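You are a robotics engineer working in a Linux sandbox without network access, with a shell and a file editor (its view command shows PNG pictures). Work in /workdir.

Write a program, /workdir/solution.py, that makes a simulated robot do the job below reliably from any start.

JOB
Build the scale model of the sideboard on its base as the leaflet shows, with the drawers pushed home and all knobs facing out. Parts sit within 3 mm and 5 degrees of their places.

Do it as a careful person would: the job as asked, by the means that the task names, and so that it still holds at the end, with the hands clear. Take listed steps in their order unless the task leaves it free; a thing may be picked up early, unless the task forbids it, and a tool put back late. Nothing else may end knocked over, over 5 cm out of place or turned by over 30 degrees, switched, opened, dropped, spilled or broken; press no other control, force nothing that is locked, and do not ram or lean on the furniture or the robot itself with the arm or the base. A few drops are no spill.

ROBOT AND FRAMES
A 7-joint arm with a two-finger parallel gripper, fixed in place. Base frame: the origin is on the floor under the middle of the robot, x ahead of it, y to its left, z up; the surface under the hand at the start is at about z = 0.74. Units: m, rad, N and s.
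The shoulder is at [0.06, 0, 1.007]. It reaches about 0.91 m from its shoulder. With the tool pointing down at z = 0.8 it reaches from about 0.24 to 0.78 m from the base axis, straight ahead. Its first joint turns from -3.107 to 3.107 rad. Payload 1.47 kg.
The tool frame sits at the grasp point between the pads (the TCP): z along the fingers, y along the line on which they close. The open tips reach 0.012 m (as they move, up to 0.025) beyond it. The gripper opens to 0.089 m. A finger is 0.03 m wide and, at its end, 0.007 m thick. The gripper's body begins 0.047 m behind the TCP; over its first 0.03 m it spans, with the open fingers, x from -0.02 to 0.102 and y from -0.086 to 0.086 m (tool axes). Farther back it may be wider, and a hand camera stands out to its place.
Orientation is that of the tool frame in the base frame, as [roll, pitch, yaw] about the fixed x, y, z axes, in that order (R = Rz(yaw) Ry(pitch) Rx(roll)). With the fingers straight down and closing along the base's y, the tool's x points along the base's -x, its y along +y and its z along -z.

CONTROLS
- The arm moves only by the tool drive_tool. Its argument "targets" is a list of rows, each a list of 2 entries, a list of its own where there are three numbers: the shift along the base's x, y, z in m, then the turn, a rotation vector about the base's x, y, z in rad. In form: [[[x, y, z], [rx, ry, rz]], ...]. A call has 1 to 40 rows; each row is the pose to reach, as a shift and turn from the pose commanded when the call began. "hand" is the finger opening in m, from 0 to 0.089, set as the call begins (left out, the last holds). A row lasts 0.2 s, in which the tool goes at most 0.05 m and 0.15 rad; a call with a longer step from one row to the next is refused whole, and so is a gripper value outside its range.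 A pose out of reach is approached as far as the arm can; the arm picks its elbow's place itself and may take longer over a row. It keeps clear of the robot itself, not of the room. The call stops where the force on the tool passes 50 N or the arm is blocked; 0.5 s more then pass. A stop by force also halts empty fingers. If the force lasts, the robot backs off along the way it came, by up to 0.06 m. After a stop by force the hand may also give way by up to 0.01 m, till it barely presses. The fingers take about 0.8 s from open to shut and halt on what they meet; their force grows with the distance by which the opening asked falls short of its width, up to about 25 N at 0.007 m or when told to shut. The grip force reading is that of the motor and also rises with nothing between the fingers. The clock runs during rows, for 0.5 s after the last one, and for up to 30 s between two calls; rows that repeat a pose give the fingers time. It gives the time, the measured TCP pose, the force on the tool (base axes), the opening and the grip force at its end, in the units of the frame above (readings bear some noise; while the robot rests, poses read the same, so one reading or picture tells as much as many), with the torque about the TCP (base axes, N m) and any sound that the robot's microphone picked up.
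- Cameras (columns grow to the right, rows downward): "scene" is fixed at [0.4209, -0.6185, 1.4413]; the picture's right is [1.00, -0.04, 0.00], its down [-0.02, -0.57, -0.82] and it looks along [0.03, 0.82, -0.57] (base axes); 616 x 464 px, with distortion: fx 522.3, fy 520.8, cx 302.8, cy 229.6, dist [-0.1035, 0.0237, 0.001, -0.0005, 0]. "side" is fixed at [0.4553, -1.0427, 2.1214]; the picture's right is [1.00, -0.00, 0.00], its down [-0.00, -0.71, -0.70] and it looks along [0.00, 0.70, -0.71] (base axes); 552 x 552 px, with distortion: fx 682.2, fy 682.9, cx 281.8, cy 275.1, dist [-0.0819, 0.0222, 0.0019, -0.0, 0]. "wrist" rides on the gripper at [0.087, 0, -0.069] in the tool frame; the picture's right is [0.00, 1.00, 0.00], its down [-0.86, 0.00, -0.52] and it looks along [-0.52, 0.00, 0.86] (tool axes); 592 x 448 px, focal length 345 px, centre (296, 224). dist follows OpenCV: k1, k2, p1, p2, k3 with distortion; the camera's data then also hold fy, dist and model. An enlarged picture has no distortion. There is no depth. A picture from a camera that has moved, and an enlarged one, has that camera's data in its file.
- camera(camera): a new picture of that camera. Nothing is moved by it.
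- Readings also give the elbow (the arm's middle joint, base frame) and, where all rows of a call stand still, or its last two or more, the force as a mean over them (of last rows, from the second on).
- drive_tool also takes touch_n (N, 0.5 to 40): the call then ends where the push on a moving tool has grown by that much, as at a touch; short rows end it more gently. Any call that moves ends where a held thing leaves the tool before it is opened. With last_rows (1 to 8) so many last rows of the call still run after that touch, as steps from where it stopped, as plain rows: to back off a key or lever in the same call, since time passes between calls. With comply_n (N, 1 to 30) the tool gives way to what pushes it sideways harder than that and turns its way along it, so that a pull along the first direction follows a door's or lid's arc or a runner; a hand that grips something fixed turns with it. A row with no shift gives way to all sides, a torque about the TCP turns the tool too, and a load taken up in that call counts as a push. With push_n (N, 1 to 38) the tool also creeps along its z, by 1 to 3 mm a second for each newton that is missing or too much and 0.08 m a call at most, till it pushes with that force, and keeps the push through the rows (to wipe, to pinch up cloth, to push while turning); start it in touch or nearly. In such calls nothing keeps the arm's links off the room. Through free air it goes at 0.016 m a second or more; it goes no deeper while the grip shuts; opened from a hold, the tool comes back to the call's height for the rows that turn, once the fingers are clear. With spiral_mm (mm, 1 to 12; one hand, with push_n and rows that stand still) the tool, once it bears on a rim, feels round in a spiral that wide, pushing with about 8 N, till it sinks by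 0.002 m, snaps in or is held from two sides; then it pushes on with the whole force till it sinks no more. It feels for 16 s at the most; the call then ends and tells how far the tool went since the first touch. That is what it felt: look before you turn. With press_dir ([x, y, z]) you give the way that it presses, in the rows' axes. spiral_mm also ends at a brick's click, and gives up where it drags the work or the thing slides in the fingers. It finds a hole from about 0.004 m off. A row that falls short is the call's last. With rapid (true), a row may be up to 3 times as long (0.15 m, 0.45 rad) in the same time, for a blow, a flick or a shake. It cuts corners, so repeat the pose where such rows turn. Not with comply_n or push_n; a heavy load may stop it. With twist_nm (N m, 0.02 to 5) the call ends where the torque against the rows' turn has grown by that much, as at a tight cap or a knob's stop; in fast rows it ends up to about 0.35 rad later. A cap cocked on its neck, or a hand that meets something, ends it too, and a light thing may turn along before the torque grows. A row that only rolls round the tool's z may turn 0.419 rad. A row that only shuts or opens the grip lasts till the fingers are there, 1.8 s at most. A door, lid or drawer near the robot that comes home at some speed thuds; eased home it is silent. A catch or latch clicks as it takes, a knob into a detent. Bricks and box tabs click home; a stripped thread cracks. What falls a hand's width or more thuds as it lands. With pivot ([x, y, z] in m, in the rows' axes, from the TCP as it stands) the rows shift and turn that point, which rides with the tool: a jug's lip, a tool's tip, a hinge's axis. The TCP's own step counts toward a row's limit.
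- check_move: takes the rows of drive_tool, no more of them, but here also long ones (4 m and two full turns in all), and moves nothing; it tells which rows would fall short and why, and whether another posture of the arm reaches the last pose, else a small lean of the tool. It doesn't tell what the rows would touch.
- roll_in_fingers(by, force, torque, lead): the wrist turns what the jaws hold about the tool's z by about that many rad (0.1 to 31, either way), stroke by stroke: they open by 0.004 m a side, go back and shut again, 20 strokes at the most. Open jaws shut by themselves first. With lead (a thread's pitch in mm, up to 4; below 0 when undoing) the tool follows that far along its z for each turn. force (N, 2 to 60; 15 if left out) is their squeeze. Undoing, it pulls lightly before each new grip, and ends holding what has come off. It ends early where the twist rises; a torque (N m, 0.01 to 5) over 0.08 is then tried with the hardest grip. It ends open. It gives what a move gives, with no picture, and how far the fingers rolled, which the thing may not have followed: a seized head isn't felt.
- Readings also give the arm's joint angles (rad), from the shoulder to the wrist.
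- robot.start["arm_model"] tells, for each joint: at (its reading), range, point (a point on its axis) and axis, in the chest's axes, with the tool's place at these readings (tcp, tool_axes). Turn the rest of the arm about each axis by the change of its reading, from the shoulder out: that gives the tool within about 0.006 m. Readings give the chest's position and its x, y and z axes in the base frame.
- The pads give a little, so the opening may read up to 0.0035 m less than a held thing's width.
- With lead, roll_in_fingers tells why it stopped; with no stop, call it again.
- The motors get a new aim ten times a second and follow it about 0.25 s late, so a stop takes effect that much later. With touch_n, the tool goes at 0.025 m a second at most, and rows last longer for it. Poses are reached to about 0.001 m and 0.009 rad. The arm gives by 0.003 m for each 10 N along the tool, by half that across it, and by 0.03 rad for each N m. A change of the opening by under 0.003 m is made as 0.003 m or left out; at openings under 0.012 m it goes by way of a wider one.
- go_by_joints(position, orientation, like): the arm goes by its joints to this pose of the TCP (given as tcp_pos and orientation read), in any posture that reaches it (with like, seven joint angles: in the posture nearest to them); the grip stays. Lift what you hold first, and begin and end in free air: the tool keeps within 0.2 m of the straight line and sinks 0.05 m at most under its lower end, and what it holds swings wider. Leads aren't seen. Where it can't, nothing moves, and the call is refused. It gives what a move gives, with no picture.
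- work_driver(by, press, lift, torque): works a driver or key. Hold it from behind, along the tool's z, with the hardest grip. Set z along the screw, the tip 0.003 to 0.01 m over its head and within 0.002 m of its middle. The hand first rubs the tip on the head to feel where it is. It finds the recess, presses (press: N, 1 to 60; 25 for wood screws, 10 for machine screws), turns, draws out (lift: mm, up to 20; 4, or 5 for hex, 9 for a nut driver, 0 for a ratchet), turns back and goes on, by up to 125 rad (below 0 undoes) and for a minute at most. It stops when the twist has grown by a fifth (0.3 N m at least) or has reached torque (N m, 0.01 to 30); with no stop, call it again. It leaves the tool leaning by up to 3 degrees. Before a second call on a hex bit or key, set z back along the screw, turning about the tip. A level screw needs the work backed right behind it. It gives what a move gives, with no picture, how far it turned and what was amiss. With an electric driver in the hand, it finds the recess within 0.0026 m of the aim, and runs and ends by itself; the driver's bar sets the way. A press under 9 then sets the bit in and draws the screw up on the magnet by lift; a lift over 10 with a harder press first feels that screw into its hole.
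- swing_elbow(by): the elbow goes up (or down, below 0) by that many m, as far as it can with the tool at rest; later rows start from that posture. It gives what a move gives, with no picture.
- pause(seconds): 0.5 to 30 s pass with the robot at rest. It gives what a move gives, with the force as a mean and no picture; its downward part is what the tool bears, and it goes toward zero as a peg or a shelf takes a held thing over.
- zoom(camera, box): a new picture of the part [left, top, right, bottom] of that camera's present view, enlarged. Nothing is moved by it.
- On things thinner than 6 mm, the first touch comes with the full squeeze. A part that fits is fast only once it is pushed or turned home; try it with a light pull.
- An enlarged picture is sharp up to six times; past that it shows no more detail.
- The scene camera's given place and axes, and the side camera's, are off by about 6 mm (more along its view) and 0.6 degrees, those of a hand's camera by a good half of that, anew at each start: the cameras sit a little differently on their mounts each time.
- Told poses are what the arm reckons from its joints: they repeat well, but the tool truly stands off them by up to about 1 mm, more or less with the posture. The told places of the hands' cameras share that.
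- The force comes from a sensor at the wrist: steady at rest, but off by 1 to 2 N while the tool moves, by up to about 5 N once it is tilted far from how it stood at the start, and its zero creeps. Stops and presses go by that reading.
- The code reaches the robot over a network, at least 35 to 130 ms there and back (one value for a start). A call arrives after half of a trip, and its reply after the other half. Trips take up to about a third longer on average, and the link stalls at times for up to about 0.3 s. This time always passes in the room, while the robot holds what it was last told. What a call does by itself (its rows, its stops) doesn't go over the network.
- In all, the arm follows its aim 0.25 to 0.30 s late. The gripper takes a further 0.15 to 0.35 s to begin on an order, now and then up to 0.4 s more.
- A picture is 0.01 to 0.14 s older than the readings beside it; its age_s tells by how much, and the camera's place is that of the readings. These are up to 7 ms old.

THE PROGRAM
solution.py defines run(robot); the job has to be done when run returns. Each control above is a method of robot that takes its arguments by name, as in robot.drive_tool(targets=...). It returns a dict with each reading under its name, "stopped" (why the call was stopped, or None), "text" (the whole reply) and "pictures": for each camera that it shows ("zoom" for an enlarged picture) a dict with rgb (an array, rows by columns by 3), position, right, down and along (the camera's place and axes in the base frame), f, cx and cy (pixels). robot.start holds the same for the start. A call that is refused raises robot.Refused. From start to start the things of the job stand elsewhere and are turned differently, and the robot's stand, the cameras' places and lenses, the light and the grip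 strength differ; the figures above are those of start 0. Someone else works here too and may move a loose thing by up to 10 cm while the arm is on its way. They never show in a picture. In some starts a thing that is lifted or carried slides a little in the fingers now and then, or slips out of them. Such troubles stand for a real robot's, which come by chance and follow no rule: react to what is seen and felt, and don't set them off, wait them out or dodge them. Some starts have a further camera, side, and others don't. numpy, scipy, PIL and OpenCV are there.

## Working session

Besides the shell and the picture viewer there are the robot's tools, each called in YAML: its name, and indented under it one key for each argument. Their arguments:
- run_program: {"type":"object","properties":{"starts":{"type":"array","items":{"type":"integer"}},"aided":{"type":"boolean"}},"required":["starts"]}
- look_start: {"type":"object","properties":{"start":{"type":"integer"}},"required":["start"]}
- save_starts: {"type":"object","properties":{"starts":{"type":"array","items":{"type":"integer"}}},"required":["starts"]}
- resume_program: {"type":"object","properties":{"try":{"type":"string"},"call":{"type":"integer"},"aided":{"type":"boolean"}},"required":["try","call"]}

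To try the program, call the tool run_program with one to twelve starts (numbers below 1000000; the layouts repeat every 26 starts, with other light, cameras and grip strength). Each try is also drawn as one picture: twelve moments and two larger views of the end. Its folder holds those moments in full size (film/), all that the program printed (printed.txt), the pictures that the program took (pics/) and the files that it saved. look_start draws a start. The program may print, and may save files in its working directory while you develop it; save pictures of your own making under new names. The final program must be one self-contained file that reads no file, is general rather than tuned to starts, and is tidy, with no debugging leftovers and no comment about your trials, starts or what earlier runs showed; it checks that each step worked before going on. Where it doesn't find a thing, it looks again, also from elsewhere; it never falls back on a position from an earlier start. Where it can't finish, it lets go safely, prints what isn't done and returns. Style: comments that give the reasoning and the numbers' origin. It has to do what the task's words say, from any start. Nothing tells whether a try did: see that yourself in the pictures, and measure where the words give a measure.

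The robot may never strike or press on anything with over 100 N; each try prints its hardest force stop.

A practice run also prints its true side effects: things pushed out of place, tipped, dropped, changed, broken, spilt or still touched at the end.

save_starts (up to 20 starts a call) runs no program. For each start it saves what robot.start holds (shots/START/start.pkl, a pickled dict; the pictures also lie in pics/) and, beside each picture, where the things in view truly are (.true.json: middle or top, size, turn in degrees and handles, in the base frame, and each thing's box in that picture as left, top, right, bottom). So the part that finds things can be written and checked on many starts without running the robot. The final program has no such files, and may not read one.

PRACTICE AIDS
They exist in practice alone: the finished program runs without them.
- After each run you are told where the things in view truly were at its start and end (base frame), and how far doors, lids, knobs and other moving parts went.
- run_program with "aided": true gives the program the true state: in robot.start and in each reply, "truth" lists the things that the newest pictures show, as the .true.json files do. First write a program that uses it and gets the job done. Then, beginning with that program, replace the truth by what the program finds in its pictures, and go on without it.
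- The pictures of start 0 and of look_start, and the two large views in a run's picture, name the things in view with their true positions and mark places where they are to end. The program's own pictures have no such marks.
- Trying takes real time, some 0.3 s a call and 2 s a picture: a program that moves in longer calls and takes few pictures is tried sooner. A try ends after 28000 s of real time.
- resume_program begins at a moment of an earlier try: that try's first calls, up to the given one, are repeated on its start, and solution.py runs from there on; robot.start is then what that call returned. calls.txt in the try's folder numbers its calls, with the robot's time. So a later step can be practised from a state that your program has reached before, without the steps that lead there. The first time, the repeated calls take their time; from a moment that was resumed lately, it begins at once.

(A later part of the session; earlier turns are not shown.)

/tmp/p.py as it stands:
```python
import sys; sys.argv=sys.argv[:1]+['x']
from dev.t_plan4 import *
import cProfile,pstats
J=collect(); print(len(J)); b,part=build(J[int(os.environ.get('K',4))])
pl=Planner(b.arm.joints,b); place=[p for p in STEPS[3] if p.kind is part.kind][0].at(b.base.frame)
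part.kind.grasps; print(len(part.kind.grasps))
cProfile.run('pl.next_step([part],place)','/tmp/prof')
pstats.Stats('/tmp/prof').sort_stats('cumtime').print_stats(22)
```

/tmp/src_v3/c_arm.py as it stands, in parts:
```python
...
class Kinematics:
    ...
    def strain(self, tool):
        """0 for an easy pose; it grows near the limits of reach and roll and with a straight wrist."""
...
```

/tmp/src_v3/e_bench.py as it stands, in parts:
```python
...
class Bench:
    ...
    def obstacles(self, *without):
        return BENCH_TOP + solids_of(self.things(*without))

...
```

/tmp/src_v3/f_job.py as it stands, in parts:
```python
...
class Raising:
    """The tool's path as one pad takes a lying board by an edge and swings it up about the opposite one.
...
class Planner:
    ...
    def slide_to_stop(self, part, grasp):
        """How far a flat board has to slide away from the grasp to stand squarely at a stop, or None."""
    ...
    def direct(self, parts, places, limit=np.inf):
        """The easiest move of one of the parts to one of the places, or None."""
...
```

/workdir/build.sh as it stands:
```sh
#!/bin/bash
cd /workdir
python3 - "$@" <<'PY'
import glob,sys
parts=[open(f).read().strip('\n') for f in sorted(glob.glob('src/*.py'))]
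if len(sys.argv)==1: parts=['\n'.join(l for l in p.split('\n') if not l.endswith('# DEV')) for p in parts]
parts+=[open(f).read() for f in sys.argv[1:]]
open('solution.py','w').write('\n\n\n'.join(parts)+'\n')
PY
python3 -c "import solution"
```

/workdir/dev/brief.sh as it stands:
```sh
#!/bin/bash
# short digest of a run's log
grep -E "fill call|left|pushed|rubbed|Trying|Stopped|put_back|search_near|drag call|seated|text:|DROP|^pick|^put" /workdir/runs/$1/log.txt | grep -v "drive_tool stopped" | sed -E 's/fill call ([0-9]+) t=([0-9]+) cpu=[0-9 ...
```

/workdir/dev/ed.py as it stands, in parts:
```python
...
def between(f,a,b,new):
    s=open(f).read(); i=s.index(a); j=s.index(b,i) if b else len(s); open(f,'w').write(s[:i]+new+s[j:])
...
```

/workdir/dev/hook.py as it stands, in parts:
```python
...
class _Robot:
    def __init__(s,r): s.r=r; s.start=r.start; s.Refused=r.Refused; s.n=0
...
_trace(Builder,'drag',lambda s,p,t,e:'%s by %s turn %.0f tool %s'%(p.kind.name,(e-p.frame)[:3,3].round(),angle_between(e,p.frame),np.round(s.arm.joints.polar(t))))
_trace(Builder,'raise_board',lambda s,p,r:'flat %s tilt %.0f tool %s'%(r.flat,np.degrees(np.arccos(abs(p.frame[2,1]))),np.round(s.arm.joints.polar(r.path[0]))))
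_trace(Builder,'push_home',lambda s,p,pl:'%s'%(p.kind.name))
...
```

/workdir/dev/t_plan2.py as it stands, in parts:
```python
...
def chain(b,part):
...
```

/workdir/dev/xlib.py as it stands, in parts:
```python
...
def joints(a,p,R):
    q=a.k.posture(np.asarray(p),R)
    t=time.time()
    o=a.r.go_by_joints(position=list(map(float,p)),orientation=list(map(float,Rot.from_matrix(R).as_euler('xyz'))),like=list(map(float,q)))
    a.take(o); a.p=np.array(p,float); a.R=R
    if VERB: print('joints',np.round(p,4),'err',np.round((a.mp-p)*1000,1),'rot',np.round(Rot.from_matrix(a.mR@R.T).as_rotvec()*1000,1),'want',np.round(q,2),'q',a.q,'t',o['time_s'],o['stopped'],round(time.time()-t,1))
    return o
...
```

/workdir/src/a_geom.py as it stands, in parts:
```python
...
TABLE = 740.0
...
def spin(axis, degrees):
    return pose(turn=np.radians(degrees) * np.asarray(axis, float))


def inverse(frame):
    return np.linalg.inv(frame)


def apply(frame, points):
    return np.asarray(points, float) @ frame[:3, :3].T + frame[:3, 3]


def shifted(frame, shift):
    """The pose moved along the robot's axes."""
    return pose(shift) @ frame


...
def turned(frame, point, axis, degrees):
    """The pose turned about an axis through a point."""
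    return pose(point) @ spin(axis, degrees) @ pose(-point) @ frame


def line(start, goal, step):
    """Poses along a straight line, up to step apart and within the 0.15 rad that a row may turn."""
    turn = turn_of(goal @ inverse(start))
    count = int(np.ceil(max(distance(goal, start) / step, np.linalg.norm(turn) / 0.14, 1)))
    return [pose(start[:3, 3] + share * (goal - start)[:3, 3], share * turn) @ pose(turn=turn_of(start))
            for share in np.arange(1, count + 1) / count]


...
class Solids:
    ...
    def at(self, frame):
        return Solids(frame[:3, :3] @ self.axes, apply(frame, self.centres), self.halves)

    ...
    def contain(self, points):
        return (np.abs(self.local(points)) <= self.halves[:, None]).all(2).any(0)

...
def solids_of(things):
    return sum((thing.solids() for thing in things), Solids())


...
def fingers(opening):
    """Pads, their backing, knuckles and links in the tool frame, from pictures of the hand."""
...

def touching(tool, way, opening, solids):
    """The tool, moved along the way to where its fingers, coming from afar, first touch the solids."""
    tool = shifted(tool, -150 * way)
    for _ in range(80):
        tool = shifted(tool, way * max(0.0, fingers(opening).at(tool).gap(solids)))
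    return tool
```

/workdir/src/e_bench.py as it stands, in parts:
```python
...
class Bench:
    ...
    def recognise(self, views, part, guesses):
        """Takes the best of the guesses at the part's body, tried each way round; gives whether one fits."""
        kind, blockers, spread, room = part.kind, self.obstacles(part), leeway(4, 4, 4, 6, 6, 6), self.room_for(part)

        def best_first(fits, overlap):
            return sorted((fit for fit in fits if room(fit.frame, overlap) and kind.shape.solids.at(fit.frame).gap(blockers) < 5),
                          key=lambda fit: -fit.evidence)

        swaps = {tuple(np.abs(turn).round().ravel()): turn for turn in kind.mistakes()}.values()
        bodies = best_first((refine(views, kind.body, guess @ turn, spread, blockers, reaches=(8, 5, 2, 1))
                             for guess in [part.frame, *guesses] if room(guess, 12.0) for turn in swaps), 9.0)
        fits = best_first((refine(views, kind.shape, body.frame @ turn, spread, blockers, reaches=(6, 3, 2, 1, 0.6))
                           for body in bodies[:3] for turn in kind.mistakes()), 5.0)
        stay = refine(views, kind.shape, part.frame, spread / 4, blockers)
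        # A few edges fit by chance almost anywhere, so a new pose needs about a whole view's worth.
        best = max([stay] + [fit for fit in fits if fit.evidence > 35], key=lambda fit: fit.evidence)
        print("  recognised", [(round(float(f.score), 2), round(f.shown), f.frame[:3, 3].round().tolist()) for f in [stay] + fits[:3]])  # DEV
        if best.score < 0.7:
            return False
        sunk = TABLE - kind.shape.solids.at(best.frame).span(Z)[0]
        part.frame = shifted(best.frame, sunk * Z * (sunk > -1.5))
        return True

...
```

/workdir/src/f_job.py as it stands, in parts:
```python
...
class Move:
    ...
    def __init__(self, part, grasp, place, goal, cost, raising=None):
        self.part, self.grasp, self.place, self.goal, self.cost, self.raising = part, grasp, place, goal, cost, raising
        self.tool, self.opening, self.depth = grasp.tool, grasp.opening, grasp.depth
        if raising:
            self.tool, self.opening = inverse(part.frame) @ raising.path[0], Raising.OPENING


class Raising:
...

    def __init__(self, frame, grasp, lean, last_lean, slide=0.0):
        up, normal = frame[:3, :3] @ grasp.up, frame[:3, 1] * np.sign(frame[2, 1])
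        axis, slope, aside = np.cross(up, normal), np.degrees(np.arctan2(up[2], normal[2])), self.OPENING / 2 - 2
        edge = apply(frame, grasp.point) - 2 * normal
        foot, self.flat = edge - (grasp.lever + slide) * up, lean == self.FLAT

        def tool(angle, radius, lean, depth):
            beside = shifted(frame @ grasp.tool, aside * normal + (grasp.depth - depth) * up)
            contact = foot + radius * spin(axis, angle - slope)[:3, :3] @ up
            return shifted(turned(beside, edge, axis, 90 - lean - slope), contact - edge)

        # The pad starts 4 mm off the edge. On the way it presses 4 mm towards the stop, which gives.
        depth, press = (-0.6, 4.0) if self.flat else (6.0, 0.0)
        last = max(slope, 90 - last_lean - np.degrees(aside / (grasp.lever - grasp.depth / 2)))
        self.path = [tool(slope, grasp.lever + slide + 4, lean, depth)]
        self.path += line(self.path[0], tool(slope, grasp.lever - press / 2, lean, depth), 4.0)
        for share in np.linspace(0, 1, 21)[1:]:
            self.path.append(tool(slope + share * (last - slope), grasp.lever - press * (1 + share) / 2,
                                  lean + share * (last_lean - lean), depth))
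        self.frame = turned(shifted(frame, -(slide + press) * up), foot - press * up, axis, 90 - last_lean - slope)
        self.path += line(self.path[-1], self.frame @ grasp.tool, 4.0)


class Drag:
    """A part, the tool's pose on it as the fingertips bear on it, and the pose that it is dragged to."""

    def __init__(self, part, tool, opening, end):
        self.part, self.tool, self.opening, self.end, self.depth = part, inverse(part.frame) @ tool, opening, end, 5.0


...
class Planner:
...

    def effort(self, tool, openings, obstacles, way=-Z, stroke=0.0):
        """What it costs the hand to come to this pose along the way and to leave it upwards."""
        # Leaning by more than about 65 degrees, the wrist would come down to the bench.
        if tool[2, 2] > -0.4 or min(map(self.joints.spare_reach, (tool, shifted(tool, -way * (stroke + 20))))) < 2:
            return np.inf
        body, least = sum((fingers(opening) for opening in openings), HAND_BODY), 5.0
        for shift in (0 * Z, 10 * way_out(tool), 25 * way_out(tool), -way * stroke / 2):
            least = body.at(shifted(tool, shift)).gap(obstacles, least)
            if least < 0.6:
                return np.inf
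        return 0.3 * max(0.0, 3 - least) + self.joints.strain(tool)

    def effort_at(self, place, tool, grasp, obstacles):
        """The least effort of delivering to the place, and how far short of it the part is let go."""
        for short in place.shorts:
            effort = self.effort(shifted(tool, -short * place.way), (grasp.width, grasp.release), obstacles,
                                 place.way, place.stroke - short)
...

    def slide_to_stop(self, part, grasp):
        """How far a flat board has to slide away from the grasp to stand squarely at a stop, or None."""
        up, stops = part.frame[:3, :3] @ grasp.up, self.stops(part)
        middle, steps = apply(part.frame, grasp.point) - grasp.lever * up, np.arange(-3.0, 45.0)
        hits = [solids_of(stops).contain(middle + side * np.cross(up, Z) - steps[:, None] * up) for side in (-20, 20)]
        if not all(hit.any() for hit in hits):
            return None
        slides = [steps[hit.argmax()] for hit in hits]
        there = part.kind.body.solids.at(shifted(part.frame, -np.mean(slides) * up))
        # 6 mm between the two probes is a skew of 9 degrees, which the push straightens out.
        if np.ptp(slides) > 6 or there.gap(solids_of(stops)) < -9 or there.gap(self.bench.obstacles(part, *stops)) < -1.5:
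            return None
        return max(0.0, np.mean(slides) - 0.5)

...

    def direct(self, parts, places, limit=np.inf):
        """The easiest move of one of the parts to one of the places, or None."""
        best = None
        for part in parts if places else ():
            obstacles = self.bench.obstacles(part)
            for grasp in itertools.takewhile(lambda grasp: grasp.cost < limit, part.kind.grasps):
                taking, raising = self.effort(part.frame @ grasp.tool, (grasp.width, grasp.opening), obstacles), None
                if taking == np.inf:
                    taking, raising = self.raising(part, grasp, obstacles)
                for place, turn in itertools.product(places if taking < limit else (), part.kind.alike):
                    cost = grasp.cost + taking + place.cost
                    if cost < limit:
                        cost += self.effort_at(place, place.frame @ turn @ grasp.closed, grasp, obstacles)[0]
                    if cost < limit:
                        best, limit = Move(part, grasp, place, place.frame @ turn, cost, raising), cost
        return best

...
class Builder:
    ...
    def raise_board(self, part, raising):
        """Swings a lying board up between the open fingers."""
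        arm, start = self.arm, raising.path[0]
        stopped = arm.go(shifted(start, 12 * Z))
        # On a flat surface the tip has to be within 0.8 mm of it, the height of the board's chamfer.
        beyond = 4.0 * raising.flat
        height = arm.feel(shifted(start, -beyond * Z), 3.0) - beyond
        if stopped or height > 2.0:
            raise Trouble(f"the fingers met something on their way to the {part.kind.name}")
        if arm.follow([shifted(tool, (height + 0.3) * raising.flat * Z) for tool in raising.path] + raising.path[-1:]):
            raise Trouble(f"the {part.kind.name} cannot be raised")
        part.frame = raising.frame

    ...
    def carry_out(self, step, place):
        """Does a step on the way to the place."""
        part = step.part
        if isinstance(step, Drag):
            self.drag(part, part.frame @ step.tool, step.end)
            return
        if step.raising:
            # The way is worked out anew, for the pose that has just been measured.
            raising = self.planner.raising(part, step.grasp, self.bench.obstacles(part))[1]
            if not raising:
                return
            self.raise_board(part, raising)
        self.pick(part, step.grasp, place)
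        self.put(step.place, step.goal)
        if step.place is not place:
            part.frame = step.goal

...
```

```bash
cd /workdir && cat > /tmp/e.py <<'EOF'
from dev.ed import *
between(A,"def touching(",None,'''def touching(tool, way, opening, solids):
    """The tool, moved along the way to where its fingers, coming from afar, first touch the solids."""
    tool, tips = shifted(tool, -150 * way), fingers(opening)
    for _ in range(80):
        gap = tips.at(tool).gap(solids)
        if gap < 0.02:
            break
        tool = shifted(tool, gap * way)
    return tool
''')
between(F,"    def __init__(self, frame, grasp, lean, last_lean, slide=0.0):","class Drag:",'''    def __init__(self, frame, grasp, lean, last_lean, slide=0.0):
        up, normal = frame[:3, :3] @ grasp.up, frame[:3, 1] * np.sign(frame[2, 1])
        axis, slope, aside = np.cross(up, normal), np.degrees(np.arctan2(up[2], normal[2])), self.OPENING / 2 - 2
        edge = apply(frame, grasp.point) - 2 * normal
        foot, self.flat = edge - (grasp.lever + slide) * up, lean == self.FLAT
        # On its way the pad presses 4 mm towards a stop, which gives.
        depth, press = (-0.6, 4.0) if self.flat else (6.0, 0.0)
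        last = max(slope, 90 - last_lean - np.degrees(aside / (grasp.lever - grasp.depth / 2)))
        beside = shifted(frame @ grasp.tool, aside * normal + (grasp.depth - depth) * up)

        def tool(share, radius):
            contact = foot + radius * spin(axis, share * (last - slope))[:3, :3] @ up
            return shifted(turned(beside, edge, axis, 90 - lean - share * (last_lean - lean) - slope), contact - edge)

        self.swing = lambda share: tool(share, grasp.lever - press * (1 + share) / 2)
        self.frame = turned(shifted(frame, -(slide + press) * up), foot - press * up, axis, 90 - last_lean - slope)
        self.start, self.end = tool(0.0, grasp.lever + slide + 4), self.frame @ grasp.tool

    def path(self):
        """From 4 mm off the edge to the end."""
        swing = [self.swing(share) for share in np.linspace(0, 1, 21)]
        return [self.start] + line(self.start, swing[0], 4.0) + swing[1:] + line(swing[-1], self.end, 4.0)


''')
sub(F,"inverse(part.frame) @ raising.path[0]","inverse(part.frame) @ raising.start")
between(F,"    def slide_to_stop(","    def direct(",'''    def slide_to_stop(self, part, up, lever):
        """How far a flat board has to slide, with the edge that up points to last, to stand squarely at a stop; or None."""
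        stops = self.stops(part)
        solids, steps = solids_of(stops), np.arange(-3.0, 45.0)
        foot = part.frame[:3, 3] - (lever / 2 + steps[:, None]) * up
        hits = [solids.contain(foot + side * np.cross(up, Z)) for side in (-20, 20)]
        if not all(hit.any() for hit in hits):
            return None
        slides = [steps[hit.argmax()] for hit in hits]
        there = part.kind.body.solids.at(shifted(part.frame, -np.mean(slides) * up))
        # 6 mm between the two probes is a skew of 9 degrees, which the push straightens out.
        if np.ptp(slides) > 6 or there.gap(solids) < -9 or there.gap(self.bench.obstacles(part, *stops)) < -1.5:
            return None
        return max(0.0, np.mean(slides) - 0.5)

    def raising(self, part, grasp, obstacles, slide_to_stop):
        """The least effort of raising a board into the grasp, and the way to do it."""
        up, best = part.frame[:3, :3] @ grasp.up, (np.inf, None)
        # The edge must not be the lower one, and the board's foot must be about level.
        if not grasp.lever or not -0.04 < up[2] < 0.75 or abs(up[0] * part.frame[1, 1] - up[1] * part.frame[0, 1]) > 0.26:
            return best
        # A finger's tip needs 10 mm under the edge.
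        ways = [(Raising.UNDER, Raising.UNDER)] * bool(apply(part.frame, grasp.point)[2] > TABLE + 10)
        slide = slide_to_stop(part, tuple(up), grasp.lever) if abs(part.frame[2, 1]) > 0.998 else None
        ways += [(Raising.FLAT, last_lean, slide) for last_lean in (35.0, 15.0) if slide is not None]
        for way in (Raising(part.frame, grasp, *way) for way in ways):
            effort = 0.0
            for tool in itertools.chain((way.start, way.end), map(way.swing, np.linspace(0, 1, 6))):
                # A tip that slides on the surface is checked 2 mm above it.
                effort = max(effort, self.effort(shifted(tool, 2.0 * way.flat * Z), (Raising.OPENING,), obstacles))
                if effort == np.inf:
                    break
            if 2 + effort < best[0] and part.kind.body.solids.at(way.frame).gap(obstacles) > -8:
                best = 2 + effort, way
        return best

''')
sub(F,'''            obstacles = self.bench.obstacles(part)
            for grasp in itertools.takewhile''','''            obstacles, slides = self.bench.obstacles(part), functools.cache(self.slide_to_stop)
            for grasp in itertools.takewhile''')
sub(F,"self.raising(part, grasp, obstacles)","self.raising(part, grasp, obstacles, slides)")
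sub(F,"        stops = self.stops(part)\n        solids, steps","        stops, up = self.stops(part), np.array(up)\n        solids, steps")
sub(F,"self.planner.raising(part, step.grasp, self.bench.obstacles(part))[1]","self.planner.raising(part, step.grasp, self.bench.obstacles(part), self.planner.slide_to_stop)[1]")
sub(F,"arm, start = self.arm, raising.path[0]","arm, start = self.arm, raising.start")
sub(F,"for tool in raising.path] + raising.path[-1:]):","for tool in raising.path()] + [raising.end]):")
sub('dev/hook.py',"r.path[0]","r.start")
sub(E_,"fit.evidence > 35","fit.evidence > 50")
EOF
PYTHONPATH=. python3 /tmp/e.py; ./build.sh && K=4 dev/py /tmp/p.py 2>&1 | cut -c1-150 | tail -32
```

```text
Sat Dec 26 04:17:47 2026    /tmp/prof

         28690241 function calls (28575782 primitive calls) in 34.633 seconds

   Ordered by: cumulative time
   List reduced from 215 to 22 due to restriction <22>

   ncalls  tottime  percall  cumtime  percall filename:lineno(function)
        1    0.000    0.000   34.633   34.633 {built-in method builtins.exec}
        1    0.000    0.000   34.633   34.633 <string>:1(<module>)
        1    0.000    0.000   34.633   34.633 /tmp/all.py:1750(next_step)
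116279/1820    0.052    0.000   34.117    0.019 {built-in method builtins.min}
        2    0.000    0.000   34.103   17.052 /tmp/all.py:1765(<genexpr>)
        1    0.002    0.002   34.103   34.103 /tmp/all.py:1702(drag)
      100    0.199    0.002   30.969    0.310 /tmp/all.py:1639(direct)
       97    0.002    0.000   30.777    0.317 /tmp/all.py:1656(cost_from)
    65882    0.282    0.000   30.599    0.000 /tmp/all.py:1576(effort)
    54008    0.267    0.000   29.861    0.001 /tmp/all.py:1618(raising)
     8290    0.063    0.000   18.572    0.002 /tmp/all.py:734(strain)
     8290    1.681    0.000   18.315    0.002 /tmp/all.py:716(posture)
    41233    3.270    0.000    8.599    0.000 /tmp/all.py:150(gap)
    52786    3.211    0.000    4.852    0.000 /tmp/all.py:688(forward)
    53642    1.179    0.000    4.496    0.000 /tmp/all.py:57(turn_of)
       49    0.002    0.000    3.531    0.072 /tmp/all.py:1688(drag_to)
       17    0.000    0.000    3.379    0.199 /tmp/all.py:1707(first_drags)
       18    0.024    0.001    3.314    0.184 /tmp/all.py:1732(press_on)
     9852    0.035    0.000    2.621    0.000 {built-in method builtins.sum}
```

```bash
cd /workdir && cat > /tmp/e.py <<'EOF'
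from dev.ed import *
sub(F,'''    def effort(self, tool, openings, obstacles, way=-Z, stroke=0.0):
        """What it costs the hand to come to this pose along the way and to leave it upwards."""
''','''    def crowding(self, tool, openings, obstacles, way=-Z, stroke=0.0):
        """0 if the hand is free to come to this pose along the way and to leave it upwards; it grows as room gets short."""
''')
sub(F,'''        return 0.3 * max(0.0, 3 - least) + self.joints.strain(tool)
''','''        return 0.3 * max(0.0, 3 - least)

    def effort(self, tool, *surroundings):
        crowding = self.crowding(tool, *surroundings)
        return crowding if crowding == np.inf else crowding + self.joints.strain(tool)
''')
sub(F,'''            effort = 0.0
            for tool in itertools.chain((way.start, way.end), map(way.swing, np.linspace(0, 1, 6))):
                # A tip that slides on the surface is checked 2 mm above it.
                effort = max(effort, self.effort(shifted(tool, 2.0 * way.flat * Z), (Raising.OPENING,), obstacles))
                if effort == np.inf:
                    break
            if 2 + effort < best[0] and part.kind.body.solids.at(way.frame).gap(obstacles) > -8:
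                best = 2 + effort, way
''','''            effort = 2.0 if part.kind.body.solids.at(way.frame).gap(obstacles) > -8 else np.inf
            for tool in itertools.chain((way.start, way.end), map(way.swing, np.linspace(0, 1, 6))):
                if effort < best[0]:
                    # A tip that slides on the surface is checked 2 mm above it.
                    effort = max(effort, 2 + self.crowding(shifted(tool, 2.0 * way.flat * Z), (Raising.OPENING,), obstacles))
            if effort < best[0]:
                effort += max(map(self.joints.strain, (way.start, way.end)))
                best = min(best, (effort, way), key=lambda option: option[0])
''')
EOF
PYTHONPATH=. python3 /tmp/e.py; ./build.sh && time dev/py -m dev.t_plan4 all
```

```text
0 10 wide b z779 tilt49 r640: drag 120/0 13s | drag 114/54 14s | turned FLIP d16 c2.9 39>18 1s | place d16 c3.0 30>60 0s
1 10 narrow z768 tilt0 r597: later: drag 90/0 13s | drag 118/61 14s | place FLIP d16 c0.9 39>18 0s
2 10 narrow z742 tilt0 r716: drag 53/3 7s | stage FLIP d16 c3.5 45>60 0s | place d16 c0.0 0>0 0s
3 10 narrow z742 tilt0 r715: drag 62/12 7s | stage FLIP d16 c3.5 45>60 0s | place d16 c0.0 0>0 0s
4 10 wide b z742 tilt0 r681: drag 113/54 14s | turned FLIP d16 c2.9 39>18 1s | place d16 c3.0 30>60 0s
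5 10 wide b z742 tilt0 r675: drag 30/0 13s | drag 106/55 14s | turned FLIP d16 c2.9 39>18 1s | place d16 c3.0 30>60 0s
6 10 wide b z743 tilt1 r625: later: NONE 14s
7 11 wide b z775 tilt49 r589: later: NONE 4s
8 11 wide b z761 tilt25 r596: drag 160/0 13s | drag 39/22 13s | place FLIP d16 c0.0 35>0 0s
9 11 narrow z769 tilt25 r581: later: place SCOOP d16 c0.9 36>18 0s
10 11 narrow z745 tilt3 r565: drag 90/0 2s | turned FLIP d16 c2.0 35>0 1s | place d6 c4.0 30>60 0s
11 11 narrow z743 tilt1 r456: later: NONE 24s
12 12 wide b z747 tilt5 r621: later: NONE 13s
13 12 wide b z748 tilt5 r770: place SCOOP d16 c1.5 43>30 0s
14 12 narrow z764 tilt29 r726: later: NONE 13s
15 12 narrow z763 tilt13 r722: later: NONE 16s
16 10 narrow z761 tilt21 r567: later: NONE 12s
17 26 narrow z803 tilt63 r560: later: place d16 c0.0 27>0 0s
18 31 wide b z804 tilt56 r422: stage d16 c2.0 34>0 1s | place d16 c0.0 0>0 0s
real	2m59.382s
user	5m50.717s
sys	0m0.491s
```

```bash
cd /workdir && sed -i 's/put_back|search_near|drag call/put_back|search_near|raise_board|drag call/; s/s\/^(drag|put_back) call/s\/^(drag|put_back|raise_board) call/' dev/brief.sh && ./build.sh dev/hook.py && ls runs | tail -5
```

```text
025_start10
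025_start11
025_start12
025_start9
026_start35
```

run_program:
  starts: [1,53,54,55,56,57,58,61]

```text
start 1: the program ran to its end; ended at 988 s after 615 calls; force stops 0; side effects: none; picture: runs/027_start1/film.png
truly, at the start (base frame, m): model end middle [0.015, 0.581, 0.8], turned -41.0 degrees; model divider middle [-0.02, 0.611, 0.8], turned -41.0 degrees; model divider middle [0.05, 0.55, 0.8], turned -41.0 degrees; model divider middle [0.119, 0.49, 0.8], turned -41.0 degrees; model end middle [0.085, 0.52, 0.8], turned 139.0 degrees; wide model shelf middle [0.156, 0.706, 0.761], turned -39.0 degrees; wide model backboard middle [0.637, 0.251, 0.793], turned -37.0 degrees; narrow model shelf middle [0.241, 0.638, 0.761], turned -39.0 degrees; narrow model backboard middle [0.591, 0.19, 0.793], turned -37.0 degrees; narrow model shelf middle [0.301, 0.713, 0.761], turned -39.0 degrees; narrow model backboard middle [0.614, 0.22, 0.793], turned -37.0 degrees; wide model shelf middle [0.216, 0.781, 0.761], turned -39.0 degrees; wide model backboard middle [0.659, 0.281, 0.793], turned -37.0 degrees; model drawer middle [0.684, 0.084, 0.76], turned 51.0 degrees; model drawer middle [0.74, 0.34, 0.76], turned -37.0 degrees; model drawer middle [0.844, 0.137, 0.76], turned -44.0 degrees
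truly, at the end (base frame, m): model end middle [0.293, 0.536, 0.817], turned -45.0 degrees; model divider middle [0.465, 0.363, 0.817], turned 135.0 degrees; model divider middle [0.414, 0.414, 0.817], turned -45.0 degrees; model divider middle [0.363, 0.465, 0.817], turned -45.0 degrees; model end middle [0.536, 0.292, 0.817], turned 135.0 degrees; wide model shelf middle [0.328, 0.501, 0.817], turned -45.0 degrees; wide model backboard middle [0.352, 0.526, 0.817], turned -45.0 degrees; narrow model shelf middle [0.389, 0.439, 0.817], turned -45.0 degrees; narrow model backboard middle [0.414, 0.464, 0.817], turned -45.0 degrees; narrow model shelf middle [0.44, 0.389, 0.817], turned -45.0 degrees; narrow model backboard middle [0.465, 0.413, 0.817], turned -45.0 degrees; wide model shelf middle [0.501, 0.327, 0.817], turned -45.0 degrees; wide model backboard middle [0.526, 0.351, 0.817], turned -45.0 degrees; model drawer middle [0.383, 0.434, 0.792], turned -44.0 degrees; model drawer middle [0.433, 0.383, 0.792], turned -45.0 degrees; model drawer middle [0.383, 0.434, 0.84], turned -45.0 degrees
trouble t=677 the fingers did not close on the drawer
The sideboard is built.
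end t=988 cpu=179

start 53: the program ran to its end; ended at 982 s after 607 calls; force stops 0; side effects: none; picture: runs/027_start53/film.png
truly, at the start (base frame, m): model end middle [0.015, 0.581, 0.8], turned -41.0 degrees; model divider middle [-0.02, 0.611, 0.8], turned -41.0 degrees; model divider middle [0.05, 0.55, 0.8], turned -41.0 degrees; model divider middle [0.119, 0.49, 0.8], turned -41.0 degrees; model end middle [0.085, 0.52, 0.8], turned 139.0 degrees; wide model shelf middle [0.156, 0.706, 0.761], turned -39.0 degrees; wide model backboard middle [0.637, 0.251, 0.793], turned -37.0 degrees; narrow model shelf middle [0.241, 0.638, 0.761], turned -39.0 degrees; narrow model backboard middle [0.591, 0.19, 0.793], turned -37.0 degrees; narrow model shelf middle [0.301, 0.713, 0.761], turned -39.0 degrees; narrow model backboard middle [0.614, 0.22, 0.793], turned -37.0 degrees; wide model shelf middle [0.216, 0.781, 0.761], turned -39.0 degrees; wide model backboard middle [0.659, 0.281, 0.793], turned -37.0 degrees; model drawer middle [0.684, 0.084, 0.76], turned 51.0 degrees; model drawer middle [0.74, 0.34, 0.76], turned -37.0 degrees; model drawer middle [0.844, 0.137, 0.76], turned -44.0 degrees
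truly, at the end (base frame, m): model end middle [0.292, 0.536, 0.817], turned -45.0 degrees; model divider middle [0.465, 0.363, 0.817], turned 135.0 degrees; model divider middle [0.414, 0.414, 0.817], turned -45.0 degrees; model divider middle [0.363, 0.465, 0.817], turned -45.0 degrees; model end middle [0.536, 0.292, 0.817], turned 135.0 degrees; wide model shelf middle [0.327, 0.501, 0.817], turned 135.0 degrees; wide model backboard middle [0.352, 0.526, 0.817], turned -45.0 degrees; narrow model shelf middle [0.389, 0.439, 0.817], turned -45.0 degrees; narrow model backboard middle [0.413, 0.465, 0.817], turned -45.0 degrees; narrow model shelf middle [0.44, 0.389, 0.817], turned -45.0 degrees; narrow model backboard middle [0.465, 0.413, 0.817], turned -45.0 degrees; wide model shelf middle [0.501, 0.327, 0.817], turned 135.0 degrees; wide model backboard middle [0.526, 0.352, 0.817], turned -45.0 degrees; model drawer middle [0.383, 0.434, 0.792], turned -45.0 degrees; model drawer middle [0.434, 0.383, 0.792], turned -45.0 degrees; model drawer middle [0.383, 0.433, 0.84], turned -45.0 degrees
trouble t=890 the part slipped out of the fingers
The sideboard is built.
end t=982 cpu=175

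start 54: the program ran to its end; ended at 960 s after 679 calls; force stops 0; side effects: none; picture: runs/027_start54/film.png
truly, at the start (base frame, m): model end middle [0.07, 0.483, 0.8], turned -36.0 degrees; model divider middle [0.034, 0.51, 0.8], turned -36.0 degrees; model divider middle [0.108, 0.456, 0.8], turned -36.0 degrees; model divider middle [0.182, 0.401, 0.8], turned -36.0 degrees; model end middle [0.145, 0.428, 0.8], turned 144.0 degrees; wide model shelf middle [0.21, 0.569, 0.761], turned -36.0 degrees; wide model backboard middle [0.655, 0.113, 0.793], turned -45.0 degrees; narrow model shelf middle [0.298, 0.505, 0.761], turned -36.0 degrees; narrow model backboard middle [0.602, 0.06, 0.793], turned -45.0 degrees; narrow model shelf middle [0.355, 0.582, 0.761], turned -36.0 degrees; narrow model backboard middle [0.628, 0.087, 0.793], turned -45.0 degrees; wide model shelf middle [0.267, 0.647, 0.761], turned -36.0 degrees; wide model backboard middle [0.682, 0.14, 0.793], turned -45.0 degrees; model drawer middle [0.642, -0.103, 0.76], turned 52.0 degrees; model drawer middle [0.763, 0.189, 0.76], turned -164.0 degrees; model drawer middle [0.766, -0.031, 0.76], turned -100.0 degrees
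truly, at the end (base frame, m): model end middle [0.328, 0.429, 0.817], turned -45.0 degrees; model divider middle [0.5, 0.257, 0.817], turned -45.0 degrees; model divider middle [0.449, 0.308, 0.817], turned -45.0 degrees; model divider middle [0.398, 0.359, 0.817], turned -45.0 degrees; model end middle [0.571, 0.186, 0.817], turned 135.0 degrees; wide model shelf middle [0.362, 0.395, 0.817], turned -45.0 degrees; wide model backboard middle [0.387, 0.419, 0.817], turned -45.0 degrees; narrow model shelf middle [0.475, 0.283, 0.817], turned 135.0 degrees; narrow model backboard middle [0.449, 0.358, 0.817], turned -45.0 degrees; narrow model shelf middle [0.424, 0.333, 0.817], turned -45.0 degrees; narrow model backboard middle [0.5, 0.307, 0.817], turned -45.0 degrees; wide model shelf middle [0.536, 0.221, 0.817], turned -45.0 degrees; wide model backboard middle [0.561, 0.245, 0.817], turned -45.0 degrees; model drawer middle [0.418, 0.327, 0.792], turned -45.0 degrees; model drawer middle [0.418, 0.327, 0.84], turned -45.0 degrees; model drawer middle [0.469, 0.276, 0.792], turned -45.0 degrees
The sideboard is built.
end t=960 cpu=132

start 55: the program ran to its end; ended at 820 s after 554 calls; force stops 0; side effects: none; picture: runs/027_start55/film.png
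truly, at the start (base frame, m): model end middle [0.366, 0.269, 0.8], turned -88.0 degrees; model divider middle [0.365, 0.314, 0.8], turned -88.0 degrees; model divider middle [0.367, 0.222, 0.8], turned -88.0 degrees; model divider middle [0.37, 0.13, 0.8], turned -88.0 degrees; model end middle [0.369, 0.176, 0.8], turned 92.0 degrees; wide model shelf middle [0.554, 0.325, 0.761], turned -113.0 degrees; wide model backboard middle [0.448, -0.39, 0.793], turned -90.0 degrees; narrow model shelf middle [0.511, 0.225, 0.761], turned -113.0 degrees; narrow model backboard middle [0.372, -0.39, 0.793], turned -90.0 degrees; narrow model shelf middle [0.6, 0.188, 0.761], turned -113.0 degrees; narrow model backboard middle [0.41, -0.39, 0.793], turned -90.0 degrees; wide model shelf middle [0.642, 0.288, 0.761], turned -113.0 degrees; wide model backboard middle [0.486, -0.391, 0.793], turned -90.0 degrees; model drawer middle [0.59, -0.358, 0.76], turned 113.0 degrees; model drawer middle [0.442, -0.566, 0.76], turned 73.0 degrees; model drawer middle [0.678, -0.521, 0.76], turned 150.0 degrees
truly, at the end (base frame, m): model end middle [0.485, 0.072, 0.817], turned -90.0 degrees; model divider middle [0.486, -0.172, 0.817], turned -90.0 degrees; model divider middle [0.486, -0.1, 0.817], turned -90.0 degrees; model divider middle [0.485, -0.028, 0.817], turned -90.0 degrees; model end middle [0.486, -0.272, 0.817], turned 90.0 degrees; wide model shelf middle [0.486, 0.023, 0.817], turned -90.0 degrees; wide model backboard middle [0.52, 0.023, 0.817], turned -90.0 degrees; narrow model shelf middle [0.485, -0.064, 0.817], turned -90.0 degrees; narrow model backboard middle [0.521, -0.064, 0.817], turned -90.0 degrees; narrow model shelf middle [0.486, -0.136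, 0.817], turned -90.0 degrees; narrow model backboard middle [0.521, -0.136, 0.817], turned -90.0 degrees; wide model shelf middle [0.486, -0.223, 0.817], turned -90.0 degrees; wide model backboard middle [0.521, -0.223, 0.817], turned -90.0 degrees; model drawer middle [0.477, -0.137, 0.792], turned -91.0 degrees; model drawer middle [0.477, -0.064, 0.792], turned -90.0 degrees; model drawer middle [0.477, -0.064, 0.84], turned -90.0 degrees
The sideboard is built.
end t=820 cpu=117

start 56: the program ran to its end; ended at 483 s after 179 calls; force stops 0; side effects: none; picture: runs/027_start56/film.png
truly, at the start (base frame, m): model end middle [0.127, 0.43, 0.8], turned -40.0 degrees; model divider middle [0.092, 0.459, 0.8], turned -40.0 degrees; model divider middle [0.163, 0.4, 0.8], turned -40.0 degrees; model divider middle [0.233, 0.341, 0.8], turned -40.0 degrees; model end middle [0.198, 0.37, 0.8], turned 140.0 degrees; wide model shelf middle [0.263, 0.561, 0.761], turned -38.0 degrees; wide model backboard middle [0.723, 0.036, 0.793], turned -42.0 degrees; narrow model shelf middle [0.349, 0.494, 0.761], turned -38.0 degrees; narrow model backboard middle [0.672, -0.021, 0.793], turned -42.0 degrees; narrow model shelf middle [0.408, 0.57, 0.761], turned -38.0 degrees; narrow model backboard middle [0.698, 0.007, 0.793], turned -42.0 degrees; wide model shelf middle [0.323, 0.637, 0.761], turned -38.0 degrees; wide model backboard middle [0.748, 0.064, 0.793], turned -42.0 degrees; model drawer middle [0.845, -0.051, 0.76], turned 55.0 degrees; model drawer middle [0.713, -0.213, 0.76], turned -38.0 degrees; model drawer middle [0.755, 0.207, 0.76], turned 167.0 degrees
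truly, at the end (base frame, m): model end middle [0.463, 0.425, 0.789], turned -44.0 degrees; model divider middle [0.092, 0.459, 0.8], turned -40.0 degrees; model divider middle [0.163, 0.4, 0.8], turned -40.0 degrees; model divider middle [0.233, 0.341, 0.8], turned -40.0 degrees; model end middle [0.641, 0.115, 0.817], turned 135.0 degrees; wide model shelf middle [0.263, 0.561, 0.761], turned -38.0 degrees; wide model backboard middle [0.723, 0.036, 0.793], turned -42.0 degrees; narrow model shelf middle [0.349, 0.494, 0.761], turned -38.0 degrees; narrow model backboard middle [0.672, -0.021, 0.793], turned -42.0 degrees; narrow model shelf middle [0.408, 0.57, 0.761], turned -38.0 degrees; narrow model backboard middle [0.698, 0.007, 0.793], turned -42.0 degrees; wide model shelf middle [0.323, 0.637, 0.761], turned -38.0 degrees; wide model backboard middle [0.748, 0.064, 0.793], turned -42.0 degrees; model drawer middle [0.845, -0.051, 0.76], turned 55.0 degrees; model drawer middle [0.713, -0.213, 0.76], turned -38.0 degrees; model drawer middle [0.755, 0.207, 0.76], turned 167.0 degrees
trouble t=188 the end has left the fingers
trouble t=212 no end can be taken so that it goes in its place
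trouble t=270 no end can be taken so that it goes in its place
trouble t=331 no end can be taken so that it goes in its place
trouble t=390 no end can be taken so that it goes in its place
Stopped: no end can be taken so that it goes in its place. Not in place: end, divider, divider, divider, wide shelf, wide shelf, narrow shelf, narrow shelf, wide backboard, wide backboard, narrow backboard, narrow backboard, drawer, drawer, drawer, door, door, top plank, top plank.
end t=483 cpu=348

start 57: the program ran to its end; ended at 1019 s after 631 calls; force stops 0; side effects: none; picture: runs/027_start57/film.png
truly, at the start (base frame, m): model end middle [0.352, 0.428, 0.8], turned -82.0 degrees; model divider middle [0.346, 0.473, 0.8], turned -82.0 degrees; model divider middle [0.359, 0.382, 0.8], turned -82.0 degrees; model divider middle [0.371, 0.291, 0.8], turned -82.0 degrees; model end middle [0.365, 0.336, 0.8], turned 98.0 degrees; wide model shelf middle [0.48, 0.398, 0.761], turned -93.0 degrees; wide model backboard middle [0.425, -0.283, 0.793], turned -79.0 degrees; narrow model shelf middle [0.475, 0.29, 0.761], turned -93.0 degrees; narrow model backboard middle [0.351, -0.298, 0.793], turned -79.0 degrees; narrow model shelf middle [0.571, 0.285, 0.761], turned -93.0 degrees; narrow model backboard middle [0.388, -0.291, 0.793], turned -79.0 degrees; wide model shelf middle [0.575, 0.394, 0.761], turned -93.0 degrees; wide model backboard middle [0.463, -0.276, 0.793], turned -79.0 degrees; model drawer middle [0.53, -0.424, 0.76], turned -94.0 degrees; model drawer middle [0.694, -0.338, 0.76], turned 175.0 degrees; model drawer middle [0.324, -0.47, 0.76], turned 15.0 degrees
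truly, at the end (base frame, m): model end middle [0.485, -0.172, 0.817], turned 90.0 degrees; model divider middle [0.485, -0.072, 0.817], turned 90.0 degrees; model divider middle [0.485, 0.0, 0.817], turned -90.0 degrees; model divider middle [0.485, 0.072, 0.817], turned -90.0 degrees; model end middle [0.485, 0.172, 0.817], turned -90.0 degrees; wide model shelf middle [0.486, 0.124, 0.817], turned -90.0 degrees; wide model backboard middle [0.521, 0.123, 0.817], turned -90.0 degrees; narrow model shelf middle [0.486, 0.036, 0.817], turned -90.0 degrees; narrow model backboard middle [0.521, 0.036, 0.817], turned -90.0 degrees; narrow model shelf middle [0.486, -0.036, 0.817], turned -90.0 degrees; narrow model backboard middle [0.52, -0.036, 0.817], turned -90.0 degrees; wide model shelf middle [0.485, -0.123, 0.817], turned -90.0 degrees; wide model backboard middle [0.52, -0.123, 0.817], turned -90.0 degrees; model drawer middle [0.477, 0.036, 0.792], turned -90.0 degrees; model drawer middle [0.477, -0.037, 0.792], turned -91.0 degrees; model drawer middle [0.477, 0.036, 0.84], turned -90.0 degrees
trouble t=742 the part slipped out of the fingers
The sideboard is built.
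end t=1019 cpu=180

start 58: the program ran to its end; ended at 888 s after 580 calls; force stops 0; side effects: none; picture: runs/027_start58/film.png
truly, at the start (base frame, m): model end middle [0.023, 0.517, 0.8], turned -38.0 degrees; model divider middle [-0.013, 0.545, 0.8], turned -38.0 degrees; model divider middle [0.059, 0.488, 0.8], turned -38.0 degrees; model divider middle [0.131, 0.431, 0.8], turned -38.0 degrees; model end middle [0.096, 0.46, 0.8], turned 142.0 degrees; wide model shelf middle [0.145, 0.632, 0.761], turned -50.0 degrees; wide model backboard middle [0.619, 0.16, 0.793], turned -49.0 degrees; narrow model shelf middle [0.216, 0.548, 0.761], turned -50.0 degrees; narrow model backboard middle [0.562, 0.109, 0.793], turned -49.0 degrees; narrow model shelf middle [0.289, 0.61, 0.761], turned -50.0 degrees; narrow model backboard middle [0.59, 0.134, 0.793], turned -49.0 degrees; wide model shelf middle [0.219, 0.694, 0.761], turned -50.0 degrees; wide model backboard middle [0.647, 0.185, 0.793], turned -49.0 degrees; model drawer middle [0.904, 0.144, 0.76], turned -4.0 degrees; model drawer middle [0.501, -0.045, 0.76], turned 61.0 degrees; model drawer middle [0.601, 0.334, 0.76], turned -132.0 degrees
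truly, at the end (base frame, m): model end middle [0.292, 0.465, 0.817], turned -45.0 degrees; model divider middle [0.465, 0.292, 0.817], turned -45.0 degrees; model divider middle [0.414, 0.343, 0.817], turned -45.0 degrees; model divider middle [0.363, 0.394, 0.817], turned -45.0 degrees; model end middle [0.535, 0.222, 0.817], turned 135.0 degrees; wide model shelf middle [0.328, 0.43, 0.817], turned -45.0 degrees; wide model backboard middle [0.525, 0.281, 0.817], turned 135.0 degrees; narrow model shelf middle [0.389, 0.369, 0.817], turned -45.0 degrees; narrow model backboard middle [0.464, 0.343, 0.817], turned 135.0 degrees; narrow model shelf middle [0.44, 0.318, 0.817], turned -45.0 degrees; narrow model backboard middle [0.413, 0.394, 0.817], turned 135.0 degrees; wide model shelf middle [0.501, 0.256, 0.817], turned -45.0 degrees; wide model backboard middle [0.352, 0.455, 0.817], turned 135.0 degrees; model drawer middle [0.383, 0.363, 0.84], turned -45.0 degrees; model drawer middle [0.433, 0.312, 0.792], turned -45.0 degrees; model drawer middle [0.383, 0.363, 0.792], turned -45.0 degrees
The sideboard is built.
end t=888 cpu=117

start 61: the program ran to its end; ended at 877 s after 550 calls; force stops 0; side effects: none; picture: runs/027_start61/film.png
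truly, at the start (base frame, m): model end middle [0.036, 0.49, 0.8], turned -39.0 degrees; model divider middle [0.001, 0.519, 0.8], turned -39.0 degrees; model divider middle [0.072, 0.461, 0.8], turned -39.0 degrees; model divider middle [0.143, 0.402, 0.8], turned -39.0 degrees; model end middle [0.108, 0.431, 0.8], turned 141.0 degrees; wide model shelf middle [0.097, 0.589, 0.761], turned -43.0 degrees; wide model backboard middle [0.608, 0.067, 0.793], turned -71.0 degrees; narrow model shelf middle [0.177, 0.514, 0.761], turned -43.0 degrees; narrow model backboard middle [0.536, 0.043, 0.793], turned -71.0 degrees; narrow model shelf middle [0.243, 0.584, 0.761], turned -43.0 degrees; narrow model backboard middle [0.572, 0.055, 0.793], turned -71.0 degrees; wide model shelf middle [0.163, 0.659, 0.761], turned -43.0 degrees; wide model backboard middle [0.644, 0.079, 0.793], turned -71.0 degrees; model drawer middle [0.706, -0.098, 0.76], turned -48.0 degrees; model drawer middle [0.724, 0.215, 0.76], turned 132.0 degrees; model drawer middle [0.842, 0.064, 0.76], turned -154.0 degrees
truly, at the end (base frame, m): model end middle [0.292, 0.465, 0.817], turned -45.0 degrees; model divider middle [0.465, 0.292, 0.817], turned -45.0 degrees; model divider middle [0.414, 0.343, 0.817], turned -45.0 degrees; model divider middle [0.363, 0.394, 0.817], turned -45.0 degrees; model end middle [0.535, 0.221, 0.817], turned 135.0 degrees; wide model shelf middle [0.327, 0.431, 0.817], turned -45.0 degrees; wide model backboard middle [0.526, 0.281, 0.817], turned 135.0 degrees; narrow model shelf middle [0.389, 0.369, 0.817], turned -45.0 degrees; narrow model backboard middle [0.464, 0.342, 0.817], turned 135.0 degrees; narrow model shelf middle [0.439, 0.318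, 0.817], turned -45.0 degrees; narrow model backboard middle [0.414, 0.393, 0.817], turned 135.0 degrees; wide model shelf middle [0.501, 0.256, 0.817], turned -45.0 degrees; wide model backboard middle [0.352, 0.455, 0.817], turned 135.0 degrees; model drawer middle [0.383, 0.363, 0.792], turned -45.0 degrees; model drawer middle [0.433, 0.312, 0.792], turned -45.0 degrees; model drawer middle [0.383, 0.363, 0.84], turned -45.0 degrees
The sideboard is built.
end t=877 cpu=115
```

```bash
cd /workdir; dev/brief.sh 027_start56 900; grep -n "recognised" runs/027_start56/log.txt | cut -c1-220; ls runs/027_start56 runs/027_start56/film
```

```text
;[52] end:;pick@54 tilt 3 cost 0.00 w 10 d 22;put; left 0.2;seat 0.2 0.94/408 proud 0.1
[74] end:;pick@76 tilt 3 cost 0.00 w 10 d 22;put;TRY: the end has left the fingers.; found@40 True 461.6 427.4 788.8 ;TRY: no end can be taken so that it goes in its place.; found@50 True 461.7 427.4 788.9 ;TRY: no end can be taken so that it goes in its place.; found@60 True 461.7 427.5 788.8 
[138] end:;TRY: no end can be taken so that it goes in its place.; found@70 True 461.7 427.5 788.8 ;TRY: no end can be taken so that it goes in its place.; found@80 True 461.7 427.5 788.8 ;Stopped: no end can be taken so that it goes in its place. Not in place: end, divider, divider, divider, wide shelf, wide shelf, narrow shelf, narrow shelf, wide backboard, wide backboard, narrow backboard, narrow backboard, drawer, drawer, drawer, door, door, top plank, top plank.;
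42:  recognised [(0.17, 288, [126.0, 433.0, 800.0]), (0.91, 1484, [462.0, 427.0, 789.0]), (0.91, 1484, [462.0, 427.0, 789.0]), (0.9, 1484, [462.0, 427.0, 789.0])]
48:  recognised [(0.92, 1424, [462.0, 427.0, 789.0]), (0.92, 1424, [462.0, 427.0, 789.0]), (0.92, 1424, [462.0, 427.0, 789.0]), (0.92, 1424, [462.0, 427.0, 789.0])]
55:  recognised [(0.92, 1386, [462.0, 428.0, 789.0]), (0.92, 1386, [462.0, 428.0, 789.0]), (0.92, 1386, [462.0, 428.0, 789.0]), (0.92, 1386, [462.0, 428.0, 789.0])]
62:  recognised [(0.91, 1433, [462.0, 427.0, 789.0]), (0.91, 1433, [462.0, 427.0, 789.0]), (0.91, 1433, [462.0, 427.0, 789.0]), (0.91, 1433, [462.0, 427.0, 789.0])]
69:  recognised [(0.93, 1357, [462.0, 427.0, 789.0]), (0.93, 1357, [462.0, 427.0, 789.0]), (0.93, 1357, [462.0, 427.0, 789.0]), (0.93, 1357, [462.0, 427.0, 789.0])]
runs/027_start56:
calls.txt
drops.pkl
film
film.png
log.txt
pics
printed.txt
rec.pkl
solution.py

runs/027_start56/film:
00_0s.png
01_16s.png
02_49s.png
03_69s.png
04_120s.png
05_147s.png
06_177s.png
07_200s.png
08_256s.png
09_317s.png
10_421s.png
11_483s.png
```

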